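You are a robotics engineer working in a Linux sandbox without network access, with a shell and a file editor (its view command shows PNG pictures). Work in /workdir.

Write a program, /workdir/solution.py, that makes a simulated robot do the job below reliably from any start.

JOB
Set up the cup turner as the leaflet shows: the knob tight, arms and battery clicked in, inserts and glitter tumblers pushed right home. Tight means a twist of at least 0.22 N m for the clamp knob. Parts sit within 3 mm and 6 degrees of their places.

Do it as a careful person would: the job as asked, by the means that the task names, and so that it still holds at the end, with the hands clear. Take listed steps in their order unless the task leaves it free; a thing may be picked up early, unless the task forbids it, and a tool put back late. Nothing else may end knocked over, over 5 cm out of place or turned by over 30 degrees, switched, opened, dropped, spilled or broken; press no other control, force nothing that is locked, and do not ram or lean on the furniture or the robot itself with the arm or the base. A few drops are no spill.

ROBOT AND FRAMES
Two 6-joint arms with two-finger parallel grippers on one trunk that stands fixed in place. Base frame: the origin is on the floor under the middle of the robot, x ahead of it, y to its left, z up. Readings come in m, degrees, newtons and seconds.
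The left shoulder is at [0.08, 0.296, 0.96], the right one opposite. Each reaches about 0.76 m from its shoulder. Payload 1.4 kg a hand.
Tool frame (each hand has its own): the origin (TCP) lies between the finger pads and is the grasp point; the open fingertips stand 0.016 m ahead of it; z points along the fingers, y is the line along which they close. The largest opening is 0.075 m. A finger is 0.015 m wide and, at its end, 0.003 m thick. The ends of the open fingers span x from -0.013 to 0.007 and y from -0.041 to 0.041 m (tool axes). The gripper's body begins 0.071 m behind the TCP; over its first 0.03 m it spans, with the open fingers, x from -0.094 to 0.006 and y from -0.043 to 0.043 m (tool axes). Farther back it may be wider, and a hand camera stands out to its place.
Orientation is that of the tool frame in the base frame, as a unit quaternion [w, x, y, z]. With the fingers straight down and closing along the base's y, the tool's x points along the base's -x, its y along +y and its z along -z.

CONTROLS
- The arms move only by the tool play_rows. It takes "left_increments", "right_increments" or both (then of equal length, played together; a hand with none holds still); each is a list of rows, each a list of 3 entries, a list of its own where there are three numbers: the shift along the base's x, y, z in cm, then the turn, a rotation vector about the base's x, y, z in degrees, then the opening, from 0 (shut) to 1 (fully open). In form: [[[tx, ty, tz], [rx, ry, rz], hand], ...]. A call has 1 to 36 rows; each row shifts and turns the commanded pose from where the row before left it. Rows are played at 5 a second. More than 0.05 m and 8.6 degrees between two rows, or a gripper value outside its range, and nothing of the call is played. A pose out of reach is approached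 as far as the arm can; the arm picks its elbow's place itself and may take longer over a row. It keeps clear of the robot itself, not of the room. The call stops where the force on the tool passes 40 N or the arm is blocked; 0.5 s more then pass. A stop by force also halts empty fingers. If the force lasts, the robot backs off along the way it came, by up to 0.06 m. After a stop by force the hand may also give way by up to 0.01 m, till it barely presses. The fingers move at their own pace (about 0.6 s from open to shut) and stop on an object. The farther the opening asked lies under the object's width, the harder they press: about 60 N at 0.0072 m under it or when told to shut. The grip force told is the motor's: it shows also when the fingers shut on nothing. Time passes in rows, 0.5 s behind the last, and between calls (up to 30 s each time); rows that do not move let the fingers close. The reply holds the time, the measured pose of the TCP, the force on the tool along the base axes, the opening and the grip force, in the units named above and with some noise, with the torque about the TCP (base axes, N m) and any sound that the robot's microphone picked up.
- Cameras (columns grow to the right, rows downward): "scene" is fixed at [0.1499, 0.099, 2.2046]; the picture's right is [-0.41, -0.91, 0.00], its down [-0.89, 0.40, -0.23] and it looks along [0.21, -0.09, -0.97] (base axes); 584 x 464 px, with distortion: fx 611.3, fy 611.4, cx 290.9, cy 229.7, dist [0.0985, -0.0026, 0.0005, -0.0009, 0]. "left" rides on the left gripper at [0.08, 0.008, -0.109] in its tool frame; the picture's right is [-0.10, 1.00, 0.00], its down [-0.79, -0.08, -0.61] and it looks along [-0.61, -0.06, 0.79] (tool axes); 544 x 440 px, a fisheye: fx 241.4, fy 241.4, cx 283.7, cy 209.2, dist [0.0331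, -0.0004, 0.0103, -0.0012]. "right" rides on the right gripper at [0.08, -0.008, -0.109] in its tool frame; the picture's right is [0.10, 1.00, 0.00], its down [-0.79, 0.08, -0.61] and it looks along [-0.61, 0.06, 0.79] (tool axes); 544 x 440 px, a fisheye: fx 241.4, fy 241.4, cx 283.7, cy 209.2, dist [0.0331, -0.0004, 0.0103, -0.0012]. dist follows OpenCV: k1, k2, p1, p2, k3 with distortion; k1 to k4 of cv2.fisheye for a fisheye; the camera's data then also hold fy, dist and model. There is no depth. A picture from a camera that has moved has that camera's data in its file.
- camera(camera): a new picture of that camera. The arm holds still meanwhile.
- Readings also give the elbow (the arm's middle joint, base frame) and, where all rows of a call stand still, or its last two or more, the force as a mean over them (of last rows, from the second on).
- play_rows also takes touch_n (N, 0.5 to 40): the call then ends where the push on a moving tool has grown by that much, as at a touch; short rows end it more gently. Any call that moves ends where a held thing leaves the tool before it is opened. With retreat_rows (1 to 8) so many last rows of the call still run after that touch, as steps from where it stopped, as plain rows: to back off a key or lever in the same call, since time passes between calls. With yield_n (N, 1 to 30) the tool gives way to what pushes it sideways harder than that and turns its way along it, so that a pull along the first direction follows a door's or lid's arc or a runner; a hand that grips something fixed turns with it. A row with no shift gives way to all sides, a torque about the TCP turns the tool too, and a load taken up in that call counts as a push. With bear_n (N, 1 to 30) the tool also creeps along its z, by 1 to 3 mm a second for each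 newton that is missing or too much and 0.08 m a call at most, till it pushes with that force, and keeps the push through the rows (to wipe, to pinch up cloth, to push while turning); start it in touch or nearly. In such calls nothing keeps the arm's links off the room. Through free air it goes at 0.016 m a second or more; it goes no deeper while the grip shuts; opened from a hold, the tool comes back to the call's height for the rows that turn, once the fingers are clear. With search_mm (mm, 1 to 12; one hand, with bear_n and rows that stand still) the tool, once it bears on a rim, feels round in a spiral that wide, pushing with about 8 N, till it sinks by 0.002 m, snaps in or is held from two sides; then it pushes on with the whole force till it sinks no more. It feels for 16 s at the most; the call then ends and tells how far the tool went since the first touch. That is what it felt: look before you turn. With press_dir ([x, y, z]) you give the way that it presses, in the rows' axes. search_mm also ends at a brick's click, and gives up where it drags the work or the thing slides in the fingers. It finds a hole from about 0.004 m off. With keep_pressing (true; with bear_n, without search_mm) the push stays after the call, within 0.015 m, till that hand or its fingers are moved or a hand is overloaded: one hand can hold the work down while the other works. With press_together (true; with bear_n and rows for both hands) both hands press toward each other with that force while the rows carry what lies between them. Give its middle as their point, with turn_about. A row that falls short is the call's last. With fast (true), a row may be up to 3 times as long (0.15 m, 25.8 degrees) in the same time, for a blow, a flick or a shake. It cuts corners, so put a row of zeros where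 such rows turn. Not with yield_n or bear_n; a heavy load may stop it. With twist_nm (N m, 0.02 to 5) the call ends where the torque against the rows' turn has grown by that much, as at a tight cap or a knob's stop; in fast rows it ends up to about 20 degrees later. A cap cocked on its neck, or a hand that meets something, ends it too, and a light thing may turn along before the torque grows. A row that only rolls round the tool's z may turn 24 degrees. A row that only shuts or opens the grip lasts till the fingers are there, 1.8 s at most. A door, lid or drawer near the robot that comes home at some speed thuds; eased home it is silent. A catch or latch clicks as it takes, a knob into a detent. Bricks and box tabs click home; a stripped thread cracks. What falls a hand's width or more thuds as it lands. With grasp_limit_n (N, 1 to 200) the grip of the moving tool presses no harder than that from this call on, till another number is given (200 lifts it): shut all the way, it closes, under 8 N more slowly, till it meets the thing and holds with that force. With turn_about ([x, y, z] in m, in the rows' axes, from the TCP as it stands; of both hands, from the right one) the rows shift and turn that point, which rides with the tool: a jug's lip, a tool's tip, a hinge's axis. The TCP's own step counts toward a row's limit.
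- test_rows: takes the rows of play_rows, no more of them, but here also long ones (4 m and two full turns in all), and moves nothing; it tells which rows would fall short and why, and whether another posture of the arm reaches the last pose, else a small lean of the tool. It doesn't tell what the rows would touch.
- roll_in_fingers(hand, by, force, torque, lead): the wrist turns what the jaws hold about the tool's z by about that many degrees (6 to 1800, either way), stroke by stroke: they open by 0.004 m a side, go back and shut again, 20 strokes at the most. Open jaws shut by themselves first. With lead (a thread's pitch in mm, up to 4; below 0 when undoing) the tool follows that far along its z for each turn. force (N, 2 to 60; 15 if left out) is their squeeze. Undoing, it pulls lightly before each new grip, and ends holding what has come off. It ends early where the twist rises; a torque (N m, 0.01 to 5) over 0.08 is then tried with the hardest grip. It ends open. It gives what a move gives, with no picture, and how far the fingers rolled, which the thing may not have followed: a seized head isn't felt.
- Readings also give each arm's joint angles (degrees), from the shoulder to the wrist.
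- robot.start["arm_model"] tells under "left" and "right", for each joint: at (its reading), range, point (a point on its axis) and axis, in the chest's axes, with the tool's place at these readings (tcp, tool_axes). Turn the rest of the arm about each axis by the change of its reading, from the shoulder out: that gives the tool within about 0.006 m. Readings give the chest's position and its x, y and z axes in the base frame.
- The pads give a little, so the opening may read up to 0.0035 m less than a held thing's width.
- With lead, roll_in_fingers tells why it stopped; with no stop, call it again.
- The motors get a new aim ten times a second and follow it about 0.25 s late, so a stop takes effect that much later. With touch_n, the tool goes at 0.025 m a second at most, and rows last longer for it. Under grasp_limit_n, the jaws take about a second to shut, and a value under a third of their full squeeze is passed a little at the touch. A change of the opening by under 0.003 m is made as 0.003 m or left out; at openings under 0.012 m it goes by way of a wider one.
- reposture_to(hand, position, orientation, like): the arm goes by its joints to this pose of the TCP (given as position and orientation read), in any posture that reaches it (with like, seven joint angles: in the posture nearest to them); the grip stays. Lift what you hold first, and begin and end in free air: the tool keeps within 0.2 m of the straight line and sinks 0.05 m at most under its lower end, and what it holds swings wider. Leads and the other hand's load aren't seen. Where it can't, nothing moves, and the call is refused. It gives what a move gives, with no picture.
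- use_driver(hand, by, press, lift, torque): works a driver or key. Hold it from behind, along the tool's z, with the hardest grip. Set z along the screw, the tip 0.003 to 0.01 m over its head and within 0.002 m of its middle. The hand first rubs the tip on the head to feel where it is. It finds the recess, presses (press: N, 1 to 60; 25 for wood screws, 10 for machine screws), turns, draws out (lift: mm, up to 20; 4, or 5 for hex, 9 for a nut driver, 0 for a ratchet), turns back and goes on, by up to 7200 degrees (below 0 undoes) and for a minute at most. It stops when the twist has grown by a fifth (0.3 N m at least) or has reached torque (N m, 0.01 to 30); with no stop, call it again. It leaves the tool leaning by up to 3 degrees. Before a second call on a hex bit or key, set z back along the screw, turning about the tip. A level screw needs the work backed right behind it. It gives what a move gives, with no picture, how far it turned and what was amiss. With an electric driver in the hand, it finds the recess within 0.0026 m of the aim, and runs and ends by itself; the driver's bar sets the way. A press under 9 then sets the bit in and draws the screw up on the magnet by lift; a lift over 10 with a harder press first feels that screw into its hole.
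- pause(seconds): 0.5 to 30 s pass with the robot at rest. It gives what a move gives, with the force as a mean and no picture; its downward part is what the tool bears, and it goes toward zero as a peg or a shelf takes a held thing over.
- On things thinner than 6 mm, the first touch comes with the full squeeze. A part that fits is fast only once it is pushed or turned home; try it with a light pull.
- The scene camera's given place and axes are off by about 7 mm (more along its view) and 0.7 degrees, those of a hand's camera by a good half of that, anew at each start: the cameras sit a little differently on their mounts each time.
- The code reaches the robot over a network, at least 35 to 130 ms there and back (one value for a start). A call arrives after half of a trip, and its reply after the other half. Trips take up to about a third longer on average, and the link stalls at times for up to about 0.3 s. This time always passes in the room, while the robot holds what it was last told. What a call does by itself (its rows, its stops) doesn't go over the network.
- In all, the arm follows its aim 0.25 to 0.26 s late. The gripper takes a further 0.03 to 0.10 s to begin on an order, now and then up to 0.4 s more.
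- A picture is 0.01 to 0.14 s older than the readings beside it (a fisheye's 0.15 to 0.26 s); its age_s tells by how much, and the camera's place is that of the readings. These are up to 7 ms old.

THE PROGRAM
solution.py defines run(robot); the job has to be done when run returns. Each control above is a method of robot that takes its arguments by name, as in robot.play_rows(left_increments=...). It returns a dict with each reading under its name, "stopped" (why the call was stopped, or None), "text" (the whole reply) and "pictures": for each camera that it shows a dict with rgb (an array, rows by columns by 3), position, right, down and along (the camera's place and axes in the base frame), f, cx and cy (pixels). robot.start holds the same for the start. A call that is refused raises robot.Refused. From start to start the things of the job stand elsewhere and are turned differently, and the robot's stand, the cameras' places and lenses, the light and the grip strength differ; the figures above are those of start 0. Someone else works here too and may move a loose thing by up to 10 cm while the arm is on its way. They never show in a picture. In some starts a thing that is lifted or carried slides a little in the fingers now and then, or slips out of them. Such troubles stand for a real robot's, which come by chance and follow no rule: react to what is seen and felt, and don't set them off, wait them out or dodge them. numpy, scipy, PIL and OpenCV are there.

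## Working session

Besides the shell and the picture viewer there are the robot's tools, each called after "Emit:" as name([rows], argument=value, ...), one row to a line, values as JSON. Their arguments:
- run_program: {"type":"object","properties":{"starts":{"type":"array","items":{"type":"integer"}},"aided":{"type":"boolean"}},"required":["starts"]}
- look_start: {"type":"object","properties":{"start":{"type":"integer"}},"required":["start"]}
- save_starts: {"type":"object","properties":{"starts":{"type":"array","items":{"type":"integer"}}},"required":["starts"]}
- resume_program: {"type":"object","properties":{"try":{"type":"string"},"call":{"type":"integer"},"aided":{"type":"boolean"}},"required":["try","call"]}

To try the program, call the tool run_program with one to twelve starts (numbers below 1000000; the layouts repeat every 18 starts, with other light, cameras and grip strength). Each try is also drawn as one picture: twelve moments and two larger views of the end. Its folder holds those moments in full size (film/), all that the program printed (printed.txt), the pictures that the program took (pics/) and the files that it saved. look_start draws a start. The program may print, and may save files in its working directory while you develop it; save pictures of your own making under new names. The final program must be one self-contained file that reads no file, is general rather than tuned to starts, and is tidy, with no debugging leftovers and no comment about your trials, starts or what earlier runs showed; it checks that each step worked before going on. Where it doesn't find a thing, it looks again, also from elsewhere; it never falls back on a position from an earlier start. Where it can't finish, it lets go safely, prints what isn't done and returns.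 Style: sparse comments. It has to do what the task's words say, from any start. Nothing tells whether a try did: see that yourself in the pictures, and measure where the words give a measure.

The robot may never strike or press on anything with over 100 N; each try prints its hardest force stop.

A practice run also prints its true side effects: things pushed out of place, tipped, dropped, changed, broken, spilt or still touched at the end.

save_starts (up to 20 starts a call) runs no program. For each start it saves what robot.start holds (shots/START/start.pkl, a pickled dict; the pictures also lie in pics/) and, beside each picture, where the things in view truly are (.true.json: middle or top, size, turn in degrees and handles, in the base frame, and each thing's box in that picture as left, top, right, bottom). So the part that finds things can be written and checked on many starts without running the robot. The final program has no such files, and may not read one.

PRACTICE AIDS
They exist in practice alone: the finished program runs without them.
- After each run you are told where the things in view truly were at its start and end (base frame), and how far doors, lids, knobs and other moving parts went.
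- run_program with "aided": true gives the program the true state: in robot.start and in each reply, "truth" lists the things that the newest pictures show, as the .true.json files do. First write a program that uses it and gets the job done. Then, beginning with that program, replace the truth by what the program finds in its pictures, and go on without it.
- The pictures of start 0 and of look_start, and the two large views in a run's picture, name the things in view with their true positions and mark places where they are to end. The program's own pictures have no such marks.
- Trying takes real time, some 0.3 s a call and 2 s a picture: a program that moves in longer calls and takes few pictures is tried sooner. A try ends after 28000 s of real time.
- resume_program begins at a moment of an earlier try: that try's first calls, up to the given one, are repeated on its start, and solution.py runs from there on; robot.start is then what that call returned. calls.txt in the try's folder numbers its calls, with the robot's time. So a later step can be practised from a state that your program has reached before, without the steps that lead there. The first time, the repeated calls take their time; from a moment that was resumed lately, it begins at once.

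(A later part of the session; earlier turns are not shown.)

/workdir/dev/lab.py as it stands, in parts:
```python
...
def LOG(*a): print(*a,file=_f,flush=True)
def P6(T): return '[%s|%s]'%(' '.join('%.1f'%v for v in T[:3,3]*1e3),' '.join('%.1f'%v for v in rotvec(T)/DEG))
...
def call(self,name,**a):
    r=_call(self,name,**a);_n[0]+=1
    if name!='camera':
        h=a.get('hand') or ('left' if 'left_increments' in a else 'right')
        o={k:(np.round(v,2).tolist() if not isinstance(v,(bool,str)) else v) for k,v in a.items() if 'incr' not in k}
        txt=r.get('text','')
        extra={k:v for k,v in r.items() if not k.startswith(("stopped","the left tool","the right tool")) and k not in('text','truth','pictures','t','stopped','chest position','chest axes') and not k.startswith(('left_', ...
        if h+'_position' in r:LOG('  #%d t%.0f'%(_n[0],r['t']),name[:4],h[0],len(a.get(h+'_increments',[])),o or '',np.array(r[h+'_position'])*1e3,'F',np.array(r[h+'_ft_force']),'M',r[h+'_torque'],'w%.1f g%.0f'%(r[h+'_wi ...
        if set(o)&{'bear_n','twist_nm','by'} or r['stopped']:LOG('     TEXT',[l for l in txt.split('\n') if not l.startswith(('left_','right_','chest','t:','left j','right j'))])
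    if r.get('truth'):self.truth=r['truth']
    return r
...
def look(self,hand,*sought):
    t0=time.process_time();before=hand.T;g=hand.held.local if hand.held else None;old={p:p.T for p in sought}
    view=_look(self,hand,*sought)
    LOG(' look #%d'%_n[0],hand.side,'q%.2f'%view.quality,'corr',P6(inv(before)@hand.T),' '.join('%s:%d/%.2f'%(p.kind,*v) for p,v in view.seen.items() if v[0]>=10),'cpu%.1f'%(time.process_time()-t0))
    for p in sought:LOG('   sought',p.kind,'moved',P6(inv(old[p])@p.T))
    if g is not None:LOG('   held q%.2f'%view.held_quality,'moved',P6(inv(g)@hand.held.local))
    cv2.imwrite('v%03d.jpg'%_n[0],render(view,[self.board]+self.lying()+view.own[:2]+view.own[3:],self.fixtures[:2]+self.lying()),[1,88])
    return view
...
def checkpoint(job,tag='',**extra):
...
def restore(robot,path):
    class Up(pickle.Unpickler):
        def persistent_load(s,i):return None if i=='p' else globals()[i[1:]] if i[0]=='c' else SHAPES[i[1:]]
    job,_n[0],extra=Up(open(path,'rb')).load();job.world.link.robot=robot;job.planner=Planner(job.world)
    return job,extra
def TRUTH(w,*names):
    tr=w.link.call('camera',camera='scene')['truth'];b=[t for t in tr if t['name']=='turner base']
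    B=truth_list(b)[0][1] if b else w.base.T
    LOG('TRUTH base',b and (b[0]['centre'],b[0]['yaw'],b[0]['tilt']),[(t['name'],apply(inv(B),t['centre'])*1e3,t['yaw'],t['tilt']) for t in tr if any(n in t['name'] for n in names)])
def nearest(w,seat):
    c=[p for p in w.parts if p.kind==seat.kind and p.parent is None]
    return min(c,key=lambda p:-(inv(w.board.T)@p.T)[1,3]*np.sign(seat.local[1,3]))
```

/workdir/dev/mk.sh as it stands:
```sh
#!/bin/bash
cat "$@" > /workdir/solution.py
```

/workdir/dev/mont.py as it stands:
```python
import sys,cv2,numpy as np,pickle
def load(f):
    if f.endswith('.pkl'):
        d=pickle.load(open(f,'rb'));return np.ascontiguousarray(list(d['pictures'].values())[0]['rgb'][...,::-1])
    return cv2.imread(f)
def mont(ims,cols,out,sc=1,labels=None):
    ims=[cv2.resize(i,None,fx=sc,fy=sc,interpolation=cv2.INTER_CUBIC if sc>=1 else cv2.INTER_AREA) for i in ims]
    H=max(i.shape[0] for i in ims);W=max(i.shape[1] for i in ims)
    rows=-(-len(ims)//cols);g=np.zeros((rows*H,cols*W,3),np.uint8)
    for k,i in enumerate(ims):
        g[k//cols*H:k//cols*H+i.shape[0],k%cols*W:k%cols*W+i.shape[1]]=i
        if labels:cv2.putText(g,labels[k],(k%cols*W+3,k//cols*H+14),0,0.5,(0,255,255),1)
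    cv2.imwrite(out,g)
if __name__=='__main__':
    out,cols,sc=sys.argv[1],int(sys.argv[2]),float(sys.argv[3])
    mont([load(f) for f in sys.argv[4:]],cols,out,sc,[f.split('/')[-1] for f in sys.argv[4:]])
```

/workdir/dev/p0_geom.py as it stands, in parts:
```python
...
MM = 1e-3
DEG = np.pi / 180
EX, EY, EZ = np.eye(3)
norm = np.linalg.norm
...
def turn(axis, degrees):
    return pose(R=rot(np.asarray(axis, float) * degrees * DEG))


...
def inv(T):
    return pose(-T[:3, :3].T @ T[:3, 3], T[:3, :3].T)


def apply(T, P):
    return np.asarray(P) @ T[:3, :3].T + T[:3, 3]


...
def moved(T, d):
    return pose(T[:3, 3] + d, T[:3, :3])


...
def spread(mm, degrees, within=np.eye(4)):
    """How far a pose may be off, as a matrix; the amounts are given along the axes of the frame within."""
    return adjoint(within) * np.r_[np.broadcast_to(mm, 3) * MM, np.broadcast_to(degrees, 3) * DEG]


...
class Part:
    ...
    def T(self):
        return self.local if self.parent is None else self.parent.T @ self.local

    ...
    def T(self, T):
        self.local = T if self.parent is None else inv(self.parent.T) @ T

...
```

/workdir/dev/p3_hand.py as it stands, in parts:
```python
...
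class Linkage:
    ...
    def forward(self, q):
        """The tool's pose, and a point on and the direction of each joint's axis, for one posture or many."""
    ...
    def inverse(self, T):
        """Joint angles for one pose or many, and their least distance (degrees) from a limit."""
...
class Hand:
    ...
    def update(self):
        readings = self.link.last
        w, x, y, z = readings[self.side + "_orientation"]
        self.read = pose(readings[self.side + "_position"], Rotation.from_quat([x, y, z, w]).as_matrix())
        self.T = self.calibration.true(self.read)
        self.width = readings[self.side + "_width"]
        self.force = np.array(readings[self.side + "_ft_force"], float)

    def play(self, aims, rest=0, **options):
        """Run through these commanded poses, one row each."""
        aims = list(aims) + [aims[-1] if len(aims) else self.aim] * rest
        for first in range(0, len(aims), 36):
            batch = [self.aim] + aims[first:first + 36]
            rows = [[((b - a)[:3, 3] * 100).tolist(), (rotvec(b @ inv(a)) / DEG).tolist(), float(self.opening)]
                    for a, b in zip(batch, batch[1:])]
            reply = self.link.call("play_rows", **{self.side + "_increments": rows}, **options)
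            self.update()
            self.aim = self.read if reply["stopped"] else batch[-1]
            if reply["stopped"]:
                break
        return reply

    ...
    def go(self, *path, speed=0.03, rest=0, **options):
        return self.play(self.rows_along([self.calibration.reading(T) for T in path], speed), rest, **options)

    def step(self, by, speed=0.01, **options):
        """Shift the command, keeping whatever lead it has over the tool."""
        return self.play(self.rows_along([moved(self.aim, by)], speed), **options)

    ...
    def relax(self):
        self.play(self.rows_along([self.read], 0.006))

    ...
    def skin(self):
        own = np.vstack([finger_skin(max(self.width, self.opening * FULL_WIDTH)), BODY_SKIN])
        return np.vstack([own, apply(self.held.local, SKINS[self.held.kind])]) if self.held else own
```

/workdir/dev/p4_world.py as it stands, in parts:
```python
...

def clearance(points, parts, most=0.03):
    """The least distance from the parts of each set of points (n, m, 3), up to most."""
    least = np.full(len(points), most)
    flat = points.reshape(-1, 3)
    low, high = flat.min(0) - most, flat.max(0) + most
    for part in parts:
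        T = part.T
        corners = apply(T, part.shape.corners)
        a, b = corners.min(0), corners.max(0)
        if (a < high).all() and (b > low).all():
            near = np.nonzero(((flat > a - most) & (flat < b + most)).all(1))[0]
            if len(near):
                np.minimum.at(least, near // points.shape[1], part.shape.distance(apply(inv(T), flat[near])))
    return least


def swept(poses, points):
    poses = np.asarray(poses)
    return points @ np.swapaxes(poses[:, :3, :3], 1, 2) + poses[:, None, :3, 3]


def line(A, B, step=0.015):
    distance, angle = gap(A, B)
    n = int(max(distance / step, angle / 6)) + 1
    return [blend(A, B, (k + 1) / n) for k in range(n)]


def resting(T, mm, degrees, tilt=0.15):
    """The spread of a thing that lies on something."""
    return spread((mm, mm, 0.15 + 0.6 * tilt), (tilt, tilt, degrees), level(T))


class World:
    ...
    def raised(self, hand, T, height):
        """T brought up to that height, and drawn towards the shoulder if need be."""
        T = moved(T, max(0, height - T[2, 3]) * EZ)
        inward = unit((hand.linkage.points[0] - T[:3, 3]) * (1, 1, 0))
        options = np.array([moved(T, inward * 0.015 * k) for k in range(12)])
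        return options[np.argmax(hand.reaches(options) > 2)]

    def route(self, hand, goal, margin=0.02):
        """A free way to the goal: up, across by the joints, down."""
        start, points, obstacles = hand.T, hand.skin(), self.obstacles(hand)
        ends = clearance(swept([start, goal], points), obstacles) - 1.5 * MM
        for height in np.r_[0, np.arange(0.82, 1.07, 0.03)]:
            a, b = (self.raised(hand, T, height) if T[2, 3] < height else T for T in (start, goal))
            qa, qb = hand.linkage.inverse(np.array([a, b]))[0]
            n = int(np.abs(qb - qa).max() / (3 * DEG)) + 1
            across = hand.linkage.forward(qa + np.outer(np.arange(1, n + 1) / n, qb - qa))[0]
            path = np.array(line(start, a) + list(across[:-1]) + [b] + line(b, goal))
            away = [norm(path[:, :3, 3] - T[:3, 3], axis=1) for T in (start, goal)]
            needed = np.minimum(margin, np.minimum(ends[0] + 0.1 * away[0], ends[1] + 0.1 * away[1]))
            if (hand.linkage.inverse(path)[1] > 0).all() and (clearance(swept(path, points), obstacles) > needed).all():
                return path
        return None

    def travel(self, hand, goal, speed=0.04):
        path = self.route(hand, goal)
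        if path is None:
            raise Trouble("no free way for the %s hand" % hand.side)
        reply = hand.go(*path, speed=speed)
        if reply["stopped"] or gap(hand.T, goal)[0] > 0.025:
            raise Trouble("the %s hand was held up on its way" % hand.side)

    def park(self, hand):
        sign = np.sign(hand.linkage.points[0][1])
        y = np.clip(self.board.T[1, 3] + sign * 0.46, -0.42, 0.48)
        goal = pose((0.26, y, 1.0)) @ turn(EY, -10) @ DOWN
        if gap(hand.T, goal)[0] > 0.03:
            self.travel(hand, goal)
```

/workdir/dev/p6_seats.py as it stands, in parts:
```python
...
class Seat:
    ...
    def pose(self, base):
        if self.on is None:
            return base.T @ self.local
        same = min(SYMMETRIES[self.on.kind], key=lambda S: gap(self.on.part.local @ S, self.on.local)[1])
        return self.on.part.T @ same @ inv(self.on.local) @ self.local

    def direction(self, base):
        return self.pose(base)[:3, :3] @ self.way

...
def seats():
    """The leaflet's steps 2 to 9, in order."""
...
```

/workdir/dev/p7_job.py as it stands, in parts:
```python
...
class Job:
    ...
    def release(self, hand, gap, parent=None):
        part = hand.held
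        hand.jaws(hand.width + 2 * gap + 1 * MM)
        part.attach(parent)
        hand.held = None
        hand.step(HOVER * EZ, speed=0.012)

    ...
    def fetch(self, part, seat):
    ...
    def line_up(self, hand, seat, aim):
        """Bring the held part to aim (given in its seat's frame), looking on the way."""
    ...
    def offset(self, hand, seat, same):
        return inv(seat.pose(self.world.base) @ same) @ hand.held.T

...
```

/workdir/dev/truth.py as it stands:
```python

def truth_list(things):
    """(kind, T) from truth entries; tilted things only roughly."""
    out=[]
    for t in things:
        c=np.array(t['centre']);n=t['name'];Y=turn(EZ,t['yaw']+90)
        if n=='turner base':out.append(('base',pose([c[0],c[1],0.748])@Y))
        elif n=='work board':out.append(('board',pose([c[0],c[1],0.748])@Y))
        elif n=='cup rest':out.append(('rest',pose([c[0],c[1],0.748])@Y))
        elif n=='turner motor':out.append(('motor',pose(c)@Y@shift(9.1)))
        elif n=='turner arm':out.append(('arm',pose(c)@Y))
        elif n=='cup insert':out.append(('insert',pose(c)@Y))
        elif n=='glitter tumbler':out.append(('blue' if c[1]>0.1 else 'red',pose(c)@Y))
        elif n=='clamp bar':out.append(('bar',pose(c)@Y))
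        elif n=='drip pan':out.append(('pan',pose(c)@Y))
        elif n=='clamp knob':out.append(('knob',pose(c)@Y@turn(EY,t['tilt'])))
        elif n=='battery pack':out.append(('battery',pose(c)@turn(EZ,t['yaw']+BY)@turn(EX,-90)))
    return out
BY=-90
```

View /workdir/runs/013_start15/film.png

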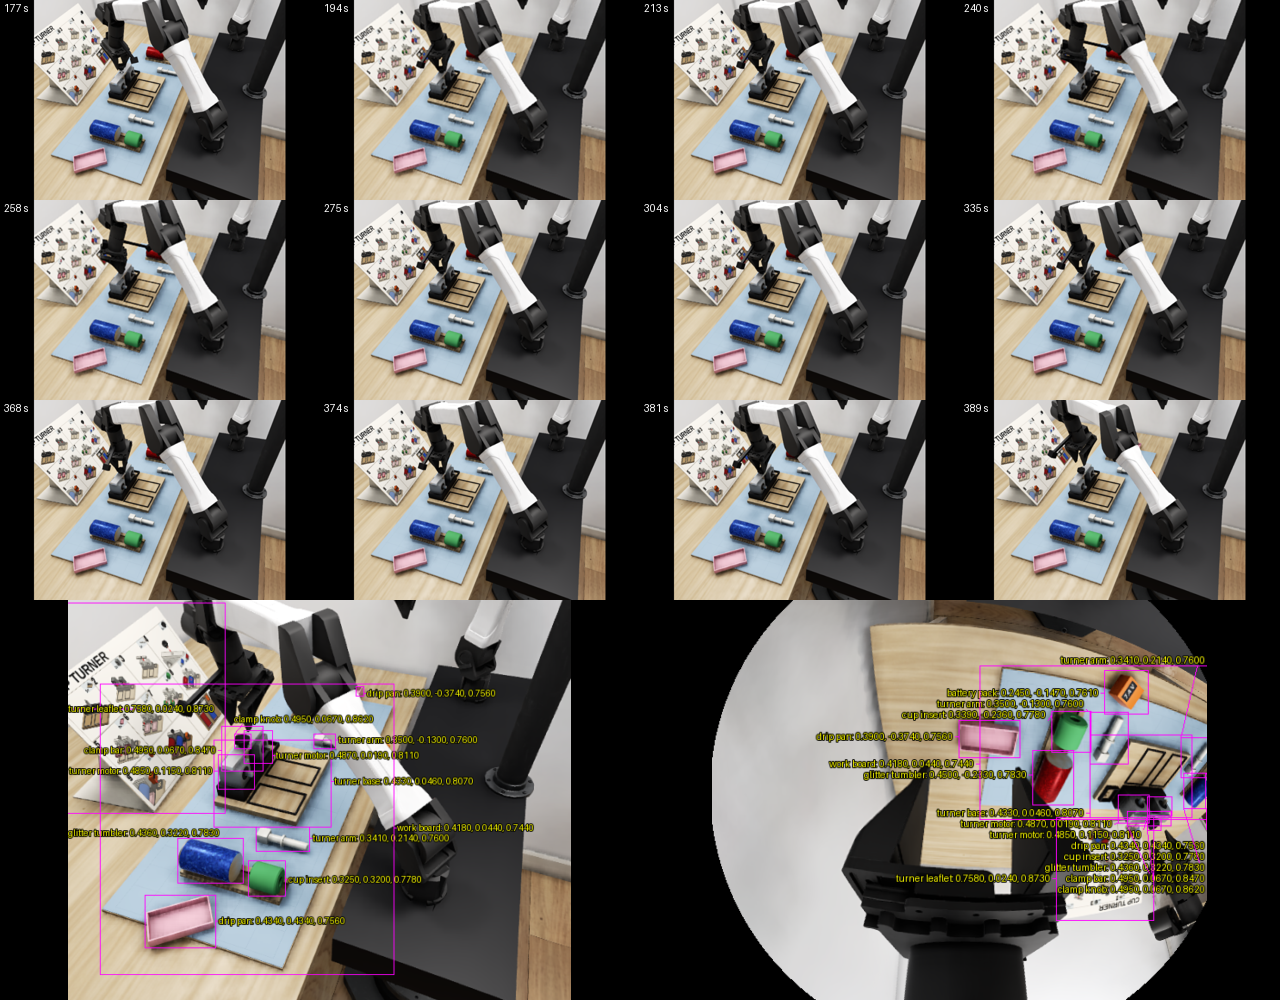

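```bash
cd /workdir; cat > tmp/e9.py <<'EOF'

def run(robot):
    job,x=restore(robot,'/workdir/runs/013_start15/ck_210.pkl');w=job.world;L,R=w.hands;base=w.base;_n[0]=232
    w.link.last=robot.start;L.update();L.aim=L.read;L.opening=1.0
    L.go(moved(L.T,0.03*EZ));base.slack=resting(base.T,2,2);w.look(L,base)
    for seat in job.seats[4:7]:
        part=nearest(w,seat)
        if seat.kind=='pan':part.slack=resting(part.T,2,2,4)
        move=job.fetch(part,seat);h=move.hand
        same=inv(seat.pose(base))@move.place.T;same[:3,3]=0
        def off():
            o=job.offset(h,seat,same);LOG('OFF',P6(o));return o[2,3]*1e3
        if seat.kind=='pan':
            job.line_up(h,seat,pose((seat.engaged+0.002)*EZ)@same);off()
            h.step(-(off()+1.5)*MM*EZ,speed=0.003);off()
            for d in [(1.5,1.5),(-3,0),(0,-3),(3,0),(-1.5,1.5)]:
                h.step(base.T[:3,:3]@np.r_[d,0]*MM,speed=0.003);off()
            h.relax()
        else:
            job.line_up(h,seat,pose(-(seat.engaged+0.003)*EX)@same);off()
            checkpoint(job,seat.kind,side=h.side,same=same,move=(move.grasp,move.gaps));break
        job.release(h,move.gaps[1],base);seat.part=part;part.local=seat.local@same;part.slack=spread(1,1.5);w.look(h,base,part)
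        TRUTH(w,seat.kind)
EOF
dev/mk.sh dev/p[0-7]*.py dev/truth.py dev/lab.py tmp/e9.py
```

```text
(no output)
```

Emit:
resume_program(try="013_start15", call=232, aided=true)

```text
start 15: the program crashed; ended at 407 s after 14 calls; force stops 0; side effects: turner tray1 is still touched; picture: runs/014_start15/film.png
truly, at the start (base frame, m): turner base middle [0.433, 0.044, 0.807], turned -89.0 degrees; turner motor middle [0.494, 0.231, 0.779], turned -89.0 degrees; drip pan middle [0.434, 0.434, 0.756], turned -51.0 degrees; cup insert middle [0.325, 0.32, 0.778], turned -89.0 degrees; glitter tumbler middle [0.45, -0.233, 0.783], turned -89.0 degrees; turner motor middle [0.487, -0.123, 0.779], turned 1.0 degrees; drip pan middle [0.39, -0.374, 0.756], turned 3.0 degrees; cup insert middle [0.339, -0.236, 0.778], turned -89.0 degrees; glitter tumbler middle [0.436, 0.322, 0.783], turned -89.0 degrees; clamp bar middle [0.287, 0.086, 0.753], turned -89.0 degrees; turner arm middle [0.341, 0.214, 0.76], turned -89.0 degrees; turner arm middle [0.35, -0.13, 0.76], turned -89.0 degrees; clamp knob middle [0.311, -0.071, 0.758], turned 97.0 degrees; battery pack middle [0.245, -0.147, 0.761], turned -179.0 degrees; work board middle [0.418, 0.044, 0.744], turned -89.0 degrees; cup rest middle [0.405, -0.234, 0.753], turned -89.0 degrees
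truly, at the end (base frame, m): turner base middle [0.433, 0.046, 0.807], turned -88.0 degrees; turner motor middle [0.485, 0.115, 0.811], turned -88.0 degrees; drip pan middle [0.433, 0.434, 0.804], turned -51.0 degrees; cup insert middle [0.325, 0.32, 0.778], turned -89.0 degrees; glitter tumbler middle [0.45, -0.233, 0.783], turned -89.0 degrees; turner motor middle [0.487, 0.019, 0.811], turned -88.0 degrees; drip pan middle [0.39, -0.374, 0.756], turned 3.0 degrees; cup insert middle [0.339, -0.236, 0.778], turned -89.0 degrees; glitter tumbler middle [0.436, 0.322, 0.783], turned -89.0 degrees; clamp bar middle [0.495, 0.067, 0.847], turned -89.0 degrees; turner arm middle [0.341, 0.214, 0.76], turned -89.0 degrees; turner arm middle [0.35, -0.13, 0.76], turned -89.0 degrees; clamp knob middle [0.495, 0.067, 0.862], turned 78.0 degrees; battery pack middle [0.245, -0.147, 0.761], turned -179.0 degrees; cup rest middle [0.391, 0.321, 0.753], turned -89.0 degrees; cup rest middle [0.405, -0.234, 0.753], turned -89.0 degrees
Traceback (most recent call last):
  File "solution.py", line 1368, in run
    job.line_up(h,seat,pose((seat.engaged+0.002)*EZ)@same);off()
    ~~~~~~~~~~~^^^^^^^^^^^^^^^^^^^^^^^^^^^^^^^^^^^^^^^^^^^
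  File "solution.py", line 1226, in line_up
    world.travel(hand, moved(tool(), -0.016 * way))
    ~~~~~~~~~~~~^^^^^^^^^^^^^^^^^^^^^^^^^^^^^^^^^^^
  File "solution.py", line 952, in travel
    raise Trouble("no free way for the %s hand" % hand.side)
<run_path>.Trouble: no free way for the left hand
```

```bash
cd /workdir; python3 - <<'EOF'
s=open('dev/p4_world.py').read()
a=s.index('    def route(');b=s.index('    def travel(')
s=s[:a]+'''    def route(self, hand, goal, margin=0.02):
        """A free way to the goal: up, across by the joints, down."""
        start, points, obstacles = hand.T, hand.skin(), self.obstacles(hand)
        ends = clearance(swept([start, goal], points), obstacles) - 1.5 * MM

        def free(path):
            path = np.array(path)
            away = [norm(path[:, :3, 3] - T[:3, 3], axis=1) for T in (start, goal)]
            needed = np.minimum(margin, np.minimum(ends[0] + 0.08 * away[0], ends[1] + 0.08 * away[1]))
            return (hand.linkage.inverse(path)[1] > 0).all() and (clearance(swept(path, points), obstacles) > needed).all()

        def way_up(T, height):
            if T[2, 3] >= height:
                return [T]
            for aside in ASIDES:
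                bend = moved(T, aside)
                path = [T] + line(T, bend)[:len(aside.nonzero()[0]) * 9] + line(bend, self.raised(hand, bend, height))
                if free(path):
                    return path
            return None

        for height in np.r_[0, np.arange(0.82, 1.07, 0.03)]:
            up = way_up(start, height)
            down = up and way_up(goal, height)
            if down:
                qa, qb = hand.linkage.inverse(np.array([up[-1], down[-1]]))[0]
                n = int(np.abs(qb - qa).max() / (3 * DEG)) + 2
                across = list(hand.linkage.forward(qa + np.outer(np.arange(1, n) / n, qb - qa))[0])
                if free(across):
                    return up[1:] + across + down[::-1]
        return None

'''+s[b:]
s=s.replace('''def clearance(''','''ASIDES = [np.zeros(3)] + [apply(turn(EZ, a), (far, 0, 0.01)) for far in (0.02, 0.05) for a in (180, 135, 225, 90, 270, 45, 315, 0)]


def clearance(''',1)
open('dev/p4_world.py','w').write(s)
EOF
dev/mk.sh dev/p[0-7]*.py dev/truth.py dev/lab.py tmp/e9.py; python3 dev/show.py runs/014_start15 0 999 1 | cut -c1-200
```

```text
 #233 t391 play l 1 [492.5 71.5 917.9] F [-0.7 0.3 -0.9] w74.8 g0 {'left hand out of reach, approached as far as the arm can': 'row 1 (row 1: joint 4 at its end (1 is at the shoulder); short by 0.025 
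 look #234 left q0.66 corr [-1.0 -1.3 0.4|0.1 -0.1 0.0]
 sought base moved [0.1 1.4 -0.3|0.0 -0.0 -0.0]
MOVE pan 5.257548989985018 [('left', (0.058), ((0.008), (0.008)))]
 #235 t398 play l 22 [433.7 433.1 787.7] F [-2.5 -1.5 2.7] w74.8 g0
 look #236 left q0.58 corr [0.2 -0.9 0.9|0.3 0.1 -0.0]
 sought pan moved [0.8 0.0 0.3|0.1 -0.3 0.2]
 #237 t399 play l 1 [432.5 435.1 795.6] F [-4.1 -0.8 -0.2] w74.8 g0
 #238 t400 play l 1 [434.3 435.9 789.1] F [-1.5 -0.8 1.5] w74.8 g0
 #239 t401 play l 3 [433.8 435. 777.6] F [1.6 1.2 0.6] w74.8 g0
 look #240 left q0.52 corr [-0.4 0.8 0.4|0.0 0.0 -0.1]
 sought pan moved [-0.1 -0.6 0.2|0.1 -0.1 -0.1]
 #241 t402 play l 1 [432.9 434.2 769.6] F [0. 0.2 2. ] w74.8 g0
 #242 t403 play l 1 [433.1 434.6 765.3] F [-1.8 -0.4 0.4] w74.8 g0
 #243 t404 play l 1 [433. 433.9 764.2] F [0.4 0.3 2.4] w74.8 g0
 #244 t405 play l 1 [433.8 434.3 764.5] F [-1.5 -0.1 1.5] w57.1 g57
 #245 t407 play l 5 [433.6 433.7 812.4] F [ 0.3 0.3 -1.8] w57.1 g57
 look #246 left q0.58 corr [0.3 0.3 0.6|0.0 -0.0 -0.0]
 held q0.53 moved [-0.4 -0.1 1.2|-0.1 -0.3 -0.2]
```

Emit:
resume_program(try="013_start15", call=232, aided=true)

```text
start 15: the program ran to its end; ended at 502 s after 92 calls; force stops 1, the hardest at 47 N; side effects: turner arm1 is still touched; picture: runs/015_start15/film.png
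truly, at the start (base frame, m): turner base middle [0.433, 0.044, 0.807], turned -89.0 degrees; turner motor middle [0.494, 0.231, 0.779], turned -89.0 degrees; drip pan middle [0.434, 0.434, 0.756], turned -51.0 degrees; cup insert middle [0.325, 0.32, 0.778], turned -89.0 degrees; glitter tumbler middle [0.45, -0.233, 0.783], turned -89.0 degrees; turner motor middle [0.487, -0.123, 0.779], turned 1.0 degrees; drip pan middle [0.39, -0.374, 0.756], turned 3.0 degrees; cup insert middle [0.339, -0.236, 0.778], turned -89.0 degrees; glitter tumbler middle [0.436, 0.322, 0.783], turned -89.0 degrees; clamp bar middle [0.287, 0.086, 0.753], turned -89.0 degrees; turner arm middle [0.341, 0.214, 0.76], turned -89.0 degrees; turner arm middle [0.35, -0.13, 0.76], turned -89.0 degrees; clamp knob middle [0.311, -0.071, 0.758], turned 97.0 degrees; battery pack middle [0.245, -0.147, 0.761], turned -179.0 degrees; work board middle [0.418, 0.044, 0.744], turned -89.0 degrees; cup rest middle [0.405, -0.234, 0.753], turned -89.0 degrees
truly, at the end (base frame, m): turner base middle [0.433, 0.046, 0.807], turned -88.0 degrees; turner motor middle [0.485, 0.115, 0.811], turned -88.0 degrees; drip pan middle [0.4, 0.112, 0.773], turned -89.0 degrees; cup insert middle [0.325, 0.32, 0.778], turned -89.0 degrees; glitter tumbler middle [0.45, -0.233, 0.783], turned -89.0 degrees; turner motor middle [0.487, 0.019, 0.811], turned -88.0 degrees; drip pan middle [0.41, 0.02, 0.777], turned 90.0 degrees; cup insert middle [0.339, -0.236, 0.778], turned -89.0 degrees; glitter tumbler middle [0.436, 0.322, 0.783], turned -89.0 degrees; clamp bar middle [0.495, 0.067, 0.847], turned -89.0 degrees; turner arm middle [0.398, 0.111, 0.819], turned -88.0 degrees; turner arm middle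 [0.35, -0.13, 0.76], turned -89.0 degrees; clamp knob middle [0.495, 0.067, 0.862], turned 78.0 degrees; battery pack middle [0.245, -0.147, 0.761], turned -179.0 degrees; work board middle [0.418, 0.044, 0.744], turned -89.0 degrees; cup rest middle [0.391, 0.321, 0.753], turned -89.0 degrees
```

```bash
cd /workdir; python3 dev/show.py runs/015_start15 247 999 1 | cut -c1-200
```

```text
 #247 t411 play l 15 [398.6 111.6 784.5] F [-7. 3.3 17.7] w57.1 g57
 look #248 left q0.59 corr [-0.9 -0.5 -1.8|0.0 -0.3 0.2]
 sought base moved [0.2 -0.7 0.0|0.0 -0.0 0.2]
 held q0.55 moved [-0.2 0.3 -3.0|0.0 0.6 0.1]
 #249 t413 play l 3 [398.5 112.4 789.9] F [ 1.7 -1.5 -1.6] w57.1 g56
 #250 t414 play l 1 [397.8 112.3 796.3] F [ 0.3 -0.6 -2.8] w57.1 g56
 #251 t415 play l 1 [398.7 111.2 797.1] F [-2.3 2.4 0.7] w57.1 g56
 look #252 left q0.60 corr [0.7 1.2 1.5|-0.2 0.3 -0.1]
 sought base moved [0.0 -0.8 0.2|0.0 -0.0 -0.0]
 held q0.52 moved [0.3 -0.0 -0.2|0.2 -0.3 0.1]
 #253 t417 play l 1 [398.4 110.8 795.2] F [-2.8 1.7 1. ] w57.1 g56
 #254 t418 play l 1 [398. 110.6 793.5] F [-0.7 1. 1.1] w57.1 g56
 #255 t418 play l 1 [398.1 110.4 793. ] F [-1.3 1. 0.3] w57.1 g56
 #256 t419 play l 1 [398.4 109.9 790.3] F [0.2 0. 1.8] w57.1 g56
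OFF [-0.0 -0.0 3.9|0.0 -0.0 -0.1]
OFF [-0.0 -0.0 3.9|0.0 -0.0 -0.1]
 #257 t421 play l 4 [399. 110.5 786.3] F [-3.4 2.1 3. ] w57.1 g56
OFF [0.7 0.5 -0.0|0.0 -0.0 -0.1]
 #258 t422 play l 1 [400.1 111.4 786.3] F [-5.2 2.1 2.2] w57.1 g56
OFF [1.8 1.4 -0.0|0.0 0.1 -0.1]
 #259 t423 play l 3 [399.2 110.3 786.3] F [ 1.6 -1.3 4.2] w57.1 g56
OFF [0.9 0.3 -0.0|-0.1 -0.3 -0.2]
 #260 t424 play l 3 [398.7 109.2 786. ] F [-2.5 2. 4.5] w57.1 g56
OFF [0.4 -0.7 -0.3|0.1 -0.3 -0.3]
 #261 t425 play l 3 [399.3 109.6 786.3] F [-3.5 3.2 3.9] w57.1 g56
OFF [0.9 -0.3 -0.1|0.3 0.1 -0.3]
 #262 t426 play l 1 [399.3 109.8 786.5] F [ 2.6 -2.4 2.9] w57.1 g56
OFF [1.0 -0.2 0.2|0.0 -0.3 -0.2]
 #263 t428 play l 6 [399. 110.7 785.7] F [ 2.2 -2.8 4.5] w57.1 g56 stopped in row 6 (left hand): the force on the tool passed its limit at 47 N (the readings are from after the stop) {'stops so far': 
 TEXT ['stops so far: 1, the hardest at 47 N']
 #264 t429 play l 1 [398. 111.8 785.6] F [-1. 0.2 1.9] w73.9 g0 {'stops so far': '1, the hardest at 47 N'}
 #265 t431 play l 6 [395.3 112.7 832.6] F [ 0.2 -0.4 -2.1] w73.9 g0 {'stops so far': '1, the hardest at 47 N'}
 look #266 left q0.66 corr [-0.4 0.2 -0.1|-0.1 -0.0 -0.0]
 sought base moved [0.0 0.0 0.1|-0.0 -0.0 -0.0]
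 sought pan moved [0.5 0.1 -0.3|1.2 -0.4 -0.1]
TRUTH base ([0.433, 0.046, 0.807], -88.0, 0) [('drip pan', ([-30.7, 67.1, 25. ]), -89.0, 0), ('drip pan', ([ -57.6, -418.2, 8. ]), 3.0, 8)]
MOVE pan 5.3608327196897605 [('right', (0.058), ((0.008), (0.008)))]
 #268 t436 play l 13 [253.8 481.4 996.7] F [-2.3 -1.9 -2.8] w73.9 g0 {'stops so far': '1, the hardest at 47 N'}
 #269 t440 play r 14 [ 385.6 -373.7 815.3] F [ 0.7 -0.1 2. ] w73.6 g0 {'stops so far': '1, the hardest at 47 N'}
 look #270 right q0.44 corr [-0.2 -3.2 -0.5|0.2 -0.2 -0.0] pan:312/0.44
 sought pan moved [4.3 0.7 -0.1|0.1 -1.2 0.4]
 #271 t441 play r 3 [ 389.4 -371.6 797.9] F [-1.1 -0.5 0. ] w73.6 g0 {'stops so far': '1, the hardest at 47 N'}
 #272 t442 play r 3 [ 390.4 -369.7 784.1] F [-1.2 0. 1.8] w73.6 g0 {'stops so far': '1, the hardest at 47 N'}
 #273 t443 play r 1 [ 390.1 -369.6 774.8] F [-0.7 -0.7 1.4] w73.6 g0 {'stops so far': '1, the hardest at 47 N'}
 look #274 right q0.34 corr [-0.1 0.1 -0.3|0.0 -0.2 0.1] pan:313/0.31
 sought pan moved [0.5 0.3 -0.5|-0.2 -0.5 0.4]
 #275 t444 play r 1 [ 389.8 -368.8 764.8] F [-4.7 1.4 2.1] w73.6 g0 {'stops so far': '1, the hardest at 47 N'}
 #276 t445 play r 1 [ 389.3 -368.4 762.8] F [ 1.1 -0.4 2.1] w73.6 g0 {'stops so far': '1, the hardest at 47 N'}
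 #277 t446 play r 1 [ 389.3 -368.2 762.3] F [ 0.6 -0.2 8.2] w73.4 g0 {'stops so far': '1, the hardest at 47 N'}
 #278 t448 play r 1 [ 394. -368.6 761.6] F [ 2.3 -0.5 4.8] w57.1 g57 {'stops so far': '1, the hardest at 47 N'}
 #279 t449 play r 5 [ 388. -368.5 808.5] F [-0.3 1. -2.3] w57.1 g56 {'stops so far': '1, the hardest at 47 N'}
 look #280 right q0.39 corr [1.5 0.3 0.6|-0.0 0.1 0.0]
 held q0.30 moved [2.0 -4.0 -1.1|-1.3 2.3 2.1]
 #281 t454 play r 18 [403.7 13.4 808.5] F [-5. -4.9 -0.4] w57.1 g56 {'stops so far': '1, the hardest at 47 N'}
 look #282 right q0.56 corr [0.1 -1.5 0.3|0.1 0.1 0.1]
 sought base moved [0.2 0.5 -0.1|-0.0 -0.0 -0.0]
 held q0.34 moved [-0.6 0.0 0.1|0.1 0.9 -0.3]
 #283 t457 play r 1 [403.9 14.7 802.7] F [-3.3 -3.3 0.9] w57.1 g57 {'stops so far': '1, the hardest at 47 N'}
 #284 t457 play r 1 [404.3 15.8 798.4] F [-6.6 -5.5 0.6] w57.1 g57 {'stops so far': '1, the hardest at 47 N'}
 #285 t458 play r 1 [403.9 15.4 796.9] F [1.2 0.5 0.1] w57.1 g57 {'stops so far': '1, the hardest at 47 N'}
 look #286 right q0.54 corr [-0.2 -0.2 1.0|0.0 0.0 -0.1]
 sought base moved [-0.2 0.1 0.0|-0.0 -0.0 -0.0]
 held q0.30 moved [-0.2 -0.0 -0.2|0.1 0.0 -0.1]
 #287 t460 play r 1 [403.8 16.1 796. ] F [ 1.4 1. -0.3] w57.1 g57 {'stops so far': '1, the hardest at 47 N'}
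 #288 t461 play r 1 [403.5 16. 794.5] F [0.2 0.5 0.9] w57.1 g57 {'stops so far': '1, the hardest at 47 N'}
 #289 t462 play r 1 [403.8 16.3 793.5] F [-0.8 -0.2 3. ] w57.1 g57 {'stops so far': '1, the hardest at 47 N'}
 #290 t462 play r 1 [404.6 17.5 793. ] F [0.5 1.9 5.6] w57.1 g57 {'stops so far': '1, the hardest at 47 N'}
OFF [-1.1 -1.5 6.2|-0.5 0.4 0.2]
OFF [-1.1 -1.5 6.2|-0.5 0.4 0.2]
 #291 t464 play r 4 [407.9 18.6 788.7] F [-3.7 -3.7 9.7] w57.1 g57 {'stops so far': '1, the hardest at 47 N'}
OFF [-4.5 -2.5 1.9|-0.5 0.9 -0.0]
 #292 t465 play r 1 [407.9 19. 788.4] F [-5.4 -3.8 8.8] w57.1 g57 {'stops so far': '1, the hardest at 47 N'}
OFF [-4.6 -2.9 1.6|-0.4 0.8 0.1]
 #293 t466 play r 3 [406.9 20.2 787.9] F [2.2 3. 7.1] w57.1 g57 {'stops so far': '1, the hardest at 47 N'}
OFF [-3.6 -4.1 1.1|-0.3 1.1 0.2]
 #294 t467 play r 3 [408.3 18.7 787.6] F [1. 3.4 5.9] w57.1 g57 {'stops so far': '1, the hardest at 47 N'}
OFF [-5.0 -2.5 0.9|-0.6 1.6 0.1]
 #295 t468 play r 3 [408.7 18.2 787.4] F [-6.8 -4.4 8.9] w57.1 g56 {'stops so far': '1, the hardest at 47 N'}
OFF [-5.4 -2.0 0.7|-0.3 1.2 0.3]
 #296 t469 play r 1 [408. 18.6 787.4] F [-3.3 -2.5 8.1] w57.1 g56 {'stops so far': '1, the hardest at 47 N'}
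OFF [-4.7 -2.4 0.7|-0.3 1.3 0.3]
 #297 t470 play r 3 [407. 18.8 789.6] F [ 6.1 5.6 -2.6] w57.1 g57 {'stops so far': '1, the hardest at 47 N'}
 #298 t472 play r 1 [406.8 18.8 789.1] F [1. 0.9 0.6] w74.2 g0 {'stops so far': '1, the hardest at 47 N'}
 #299 t474 play r 6 [407. 18.2 837.5] F [ 0.3 0.9 -1.9] w74.2 g0 {'stops so far': '1, the hardest at 47 N'}
 look #300 right q0.56 corr [-0.0 -0.5 0.2|0.0 0.0 -0.0] pan:302/0.42
 sought base moved [0.0 -0.1 0.0|-0.1 -0.0 -0.0]
 sought pan moved [0.6 -3.1 3.1|1.8 1.2 -1.3]
TRUTH base ([0.433, 0.046, 0.807], -88.0, 0) [('drip pan', ([-30.7, 67.1, 25. ]), -89.0, 0), ('drip pan', ([-23.9, -25.2, 29. ]), 90.0, 0)]
MOVE arm 5.479292701352524 [('left', (0.024), ((0.008), (0.008)))]
 #302 t479 play r 15 [ 262.5 -414.9 999.6] F [-0.7 1.6 -1.6] w74.2 g0 {'stops so far': '1, the hardest at 47 N'}
 #303 t482 play l 11 [375.4 217.9 815. ] F [-0.3 0.1 2.9] w40.0 g0 {'stops so far': '1, the hardest at 47 N'}
 look #304 left q0.59 corr [0.4 -0.1 -0.6|0.2 0.0 0.1]
 sought arm moved [-0.3 -1.5 0.3|-0.0 -0.1 0.1]
 #305 t484 play l 3 [376.8 215.4 802. ] F [ 1. -0.1 1.6] w40.0 g0 {'stops so far': '1, the hardest at 47 N'}
 #306 t485 play l 3 [378.4 213.4 789. ] F [-0.5 1.3 1. ] w40.0 g0 {'stops so far': '1, the hardest at 47 N'}
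 #307 t486 play l 1 [376.6 214. 778.8] F [0.9 0.5 2.3] w40.0 g0 {'stops so far': '1, the hardest at 47 N'}
 look #308 left q0.55 corr [-0.2 0.6 0.4|-0.0 0.0 -0.1] base:469/0.43
 sought arm moved [-0.5 -0.1 0.4|0.0 -0.0 0.1]
 #309 t487 play l 1 [377.2 214.6 771.4] F [-0.1 0. 1.9] w40.0 g0 {'stops so far': '1, the hardest at 47 N'}
 #310 t488 play l 1 [376.5 214. 767. ] F [ 1.7 -0.4 1.3] w40.0 g0 {'stops so far': '1, the hardest at 47 N'}
 #311 t489 play l 1 [376.4 213.1 766.8] F [-1.5 2.2 0.7] w40.0 g0 {'stops so far': '1, the hardest at 47 N'}
 #312 t490 play l 1 [376.4 213.5 766.4] F [ 1.6 -0.3 0. ] w23.2 g57 {'stops so far': '1, the hardest at 47 N'}
 #313 t492 play l 5 [375.9 213.5 814.5] F [ 0. 1.2 -2.8] w23.2 g57 {'stops so far': '1, the hardest at 47 N'}
 look #314 left q0.58 corr [0.1 0.2 -0.0|-0.0 -0.0 -0.0] pan:206/0.43
 held q0.56 moved [1.1 -0.2 0.3|-0.4 1.1 -0.2]
 #315 t494 play l 5 [411.4 112.8 828.9] F [0.3 0.4 0.4] w23.2 g57 {'stops so far': '1, the hardest at 47 N'}
 look #316 left q0.63 corr [-0.4 -0.2 -0.5|-0.0 0.1 0.1] pan:300/0.41
 sought base moved [0.4 -1.0 -0.1|-0.0 -0.0 0.0]
 sought motor moved [0.4 -0.9 -0.1|-0.0 0.0 -0.1]
 held q0.57 moved [0.2 0.0 0.1|0.5 -0.6 0.3]
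 #317 t496 play l 1 [418.2 111.9 827.4] F [-3.1 2.2 -0.5] w23.2 g56 {'stops so far': '1, the hardest at 47 N'}
 #318 t497 play l 1 [423.1 110.6 828.4] F [-2.5 0.7 0.2] w23.2 g56 {'stops so far': '1, the hardest at 47 N'}
 #319 t497 play l 1 [424.6 110.6 827.6] F [-2.4 0.6 0.9] w23.2 g57 {'stops so far': '1, the hardest at 47 N'}
 look #320 left q0.63 corr [0.2 -0.6 -0.1|0.0 0.0 0.2] pan:313/0.44
 sought base moved [0.2 0.3 -0.1|-0.0 0.0 -0.0]
 sought motor moved [0.3 0.3 -0.0|-0.0 0.0 -0.0]
 held q0.51 moved [-2.0 0.1 0.7|-0.4 -0.3 0.0]
 #321 t499 play l 1 [429.4 111. 827.9] F [-2.9 1.6 -0.3] w23.2 g57 {'stops so far': '1, the hardest at 47 N'}
 #322 t500 play l 1 [430.1 111.8 827.3] F [-1.9 1.3 -0.3] w23.2 g57 {'stops so far': '1, the hardest at 47 N'}
 #323 t501 play l 1 [432.9 110.9 827.4] F [-3.8 3.8 -0.2] w23.2 g57 {'stops so far': '1, the hardest at 47 N'}
 #324 t502 play l 1 [433.5 111.2 826.7] F [-2.6 1.5 0.6] w23.2 g57 {'stops so far': '1, the hardest at 47 N'}
OFF [-20.4 -0.4 -0.5|0.2 0.1 -0.1]
CHECKPOINT 324 arm
```

```bash
cd /workdir; python3 dev/mont.py tmp/a.png 2 0.75 runs/015_start15/v270.jpg runs/015_start15/v274.jpg runs/015_start15/v280.jpg runs/015_start15/v320.jpg
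```

```text
(no output)
```

View /workdir/tmp/a.png

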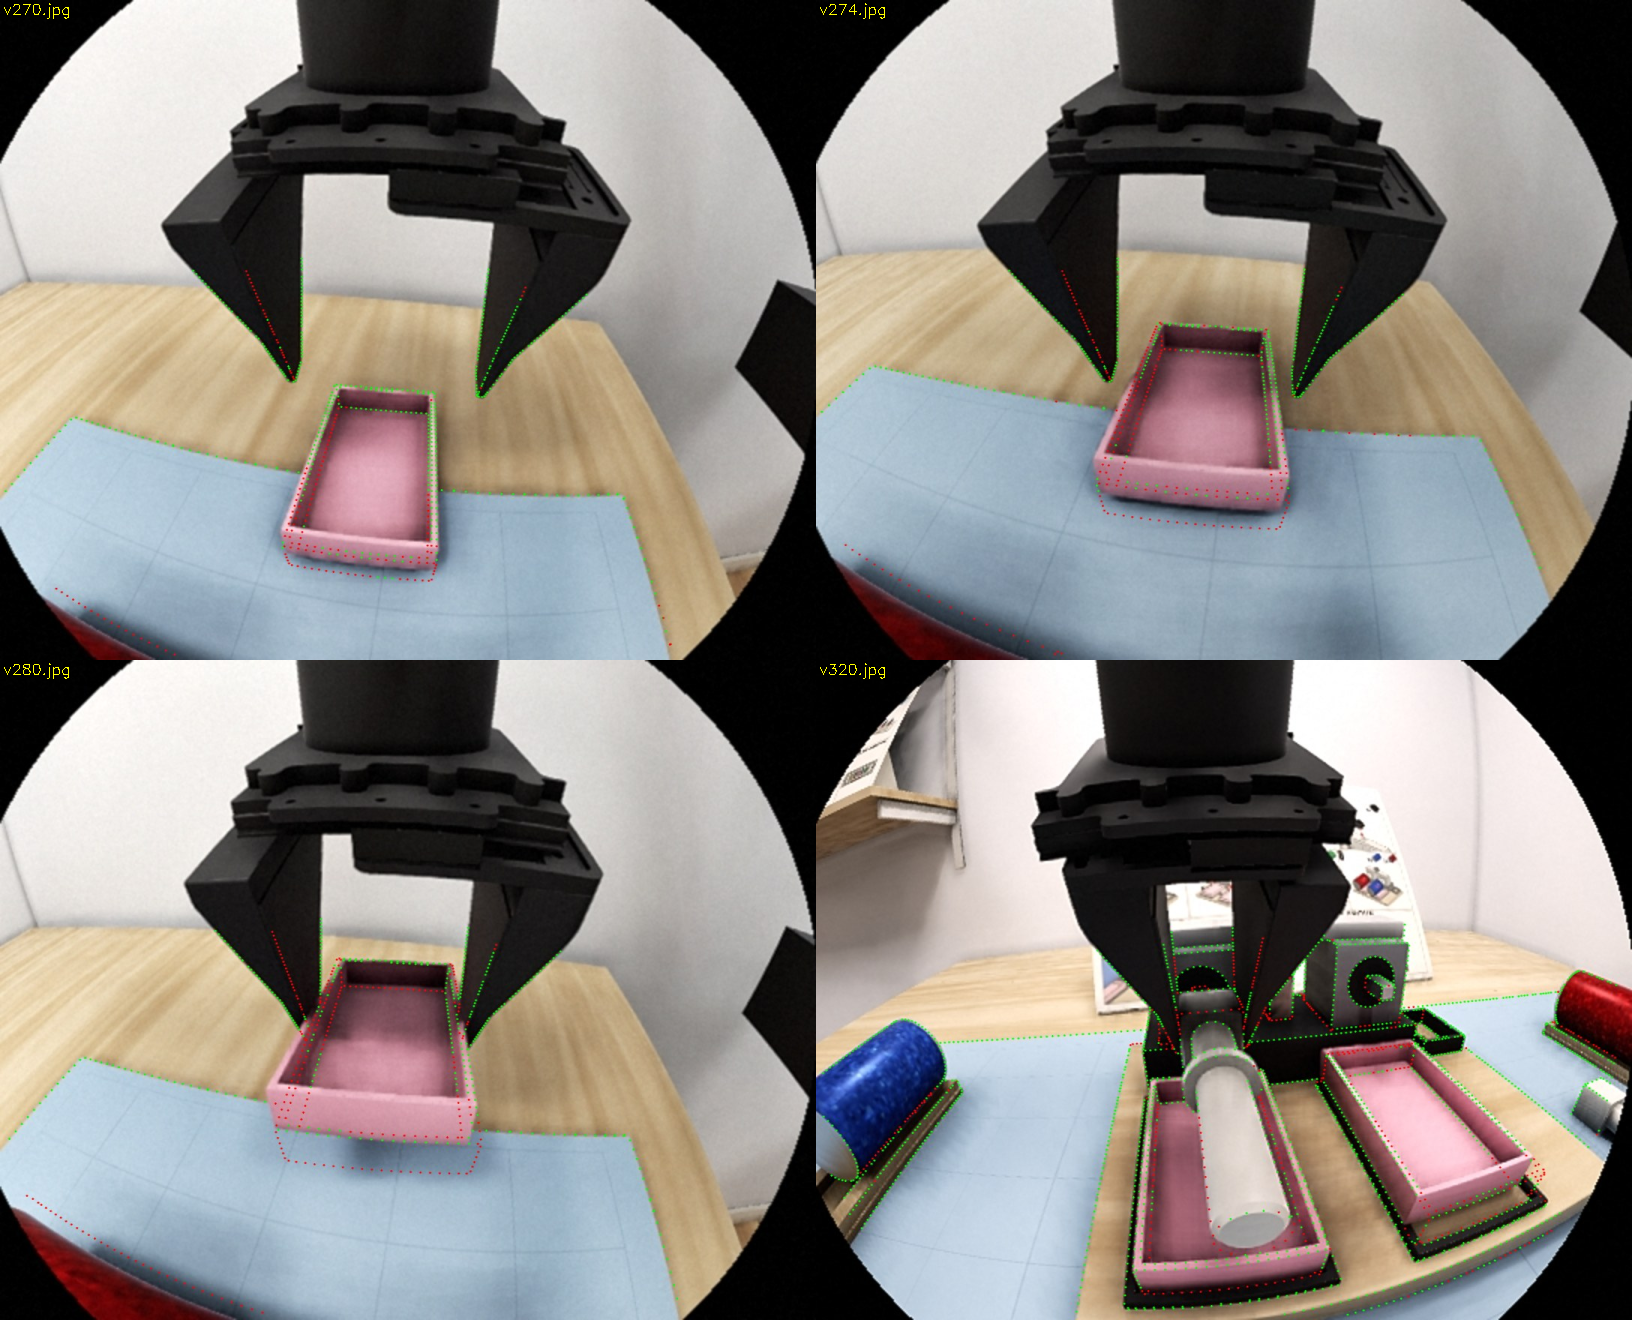

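```bash
cd /workdir
python3 - <<'EOF'
s=open('dev/p3_hand.py').read()
s=s.replace('''            self.aim = self.read if reply["stopped"] else batch[-1]
            if reply["stopped"]:
''','''            if any("out of reach" in key for key in reply):
                reply["stopped"] = reply["stopped"] or "out of reach"
            self.aim = self.read if reply["stopped"] else batch[-1]
            if reply["stopped"]:
''')
open('dev/p3_hand.py','w').write(s)
s=open('dev/lab.py').read()
s=s.replace('''("stopped","the left tool"''','''("stopped","stops so far","the left tool"''').replace("('left_','right_','chest',","('left_','right_','chest','stops so',")
open('dev/lab.py','w').write(s)
EOF
cat > tmp/e10.py <<'EOF'

def run(robot):
    job,x=restore(robot,'/workdir/runs/015_start15/ck_324.pkl');w=job.world;L,R=w.hands;base=w.base;h=L;same=x['same'];seat=job.seats[6];part=h.held
    def off():
        o=job.offset(h,seat,same);LOG('OFF',P6(o));return o[0,3]*1e3
    way=seat.direction(base)
    h.step(way*0.003,speed=0.003);off()
    h.step(way*0.003,speed=0.003);d=off();TRUTH(w,'turner arm')
    if d<-16.5:
        h.play([h.aim],bear_n=6,search_mm=3,press_dir=way.tolist());off();TRUTH(w,'turner arm')
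    for k in range(12):
        h.step(way*0.003,speed=0.003);off();TRUTH(w,'turner arm')
        if abs(h.force@way)>22:break
    checkpoint(job,'pushed',**x)
EOF
dev/mk.sh dev/p[0-7]*.py dev/truth.py dev/lab.py tmp/e10.py
```

```text
(no output)
```

Emit:
resume_program(try="015_start15", call=324, aided=true)

```text
start 15: the program ran to its end; ended at 529 s after 29 calls; force stops 3, the hardest at 40 N; side effects: turner arm1 is still touched; picture: runs/016_start15/film.png
truly, at the start (base frame, m): turner base middle [0.433, 0.044, 0.807], turned -89.0 degrees; turner motor middle [0.494, 0.231, 0.779], turned -89.0 degrees; drip pan middle [0.434, 0.434, 0.756], turned -51.0 degrees; cup insert middle [0.325, 0.32, 0.778], turned -89.0 degrees; glitter tumbler middle [0.45, -0.233, 0.783], turned -89.0 degrees; turner motor middle [0.487, -0.123, 0.779], turned 1.0 degrees; drip pan middle [0.39, -0.374, 0.756], turned 3.0 degrees; cup insert middle [0.339, -0.236, 0.778], turned -89.0 degrees; glitter tumbler middle [0.436, 0.322, 0.783], turned -89.0 degrees; clamp bar middle [0.287, 0.086, 0.753], turned -89.0 degrees; turner arm middle [0.341, 0.214, 0.76], turned -89.0 degrees; turner arm middle [0.35, -0.13, 0.76], turned -89.0 degrees; clamp knob middle [0.311, -0.071, 0.758], turned 97.0 degrees; battery pack middle [0.245, -0.147, 0.761], turned -179.0 degrees; work board middle [0.418, 0.044, 0.744], turned -89.0 degrees; cup rest middle [0.405, -0.234, 0.753], turned -89.0 degrees
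truly, at the end (base frame, m): turner base middle [0.442, 0.05, 0.807], turned -92.0 degrees; turner motor middle [0.498, 0.116, 0.811], turned -93.0 degrees; drip pan middle [0.379, 0.115, 0.778], turned -90.0 degrees; cup insert middle [0.325, 0.32, 0.778], turned -89.0 degrees; glitter tumbler middle [0.45, -0.233, 0.783], turned -89.0 degrees; turner motor middle [0.494, 0.02, 0.811], turned -92.0 degrees; drip pan middle [0.417, 0.027, 0.777], turned 86.0 degrees; cup insert middle [0.339, -0.236, 0.778], turned -89.0 degrees; glitter tumbler middle [0.436, 0.322, 0.783], turned -89.0 degrees; clamp bar middle [0.505, 0.067, 0.847], turned -93.0 degrees; turner arm middle [0.425, 0.122, 0.812], turned -92.0 degrees; turner arm middle [0.35, -0.13, 0.76], turned -89.0 degrees; clamp knob middle [0.505, 0.068, 0.862], turned 74.0 degrees; battery pack middle [0.245, -0.147, 0.761], turned -179.0 degrees; work board middle [0.418, 0.044, 0.744], turned -89.0 degrees; cup rest middle [0.391, 0.321, 0.753], turned -89.0 degrees
```

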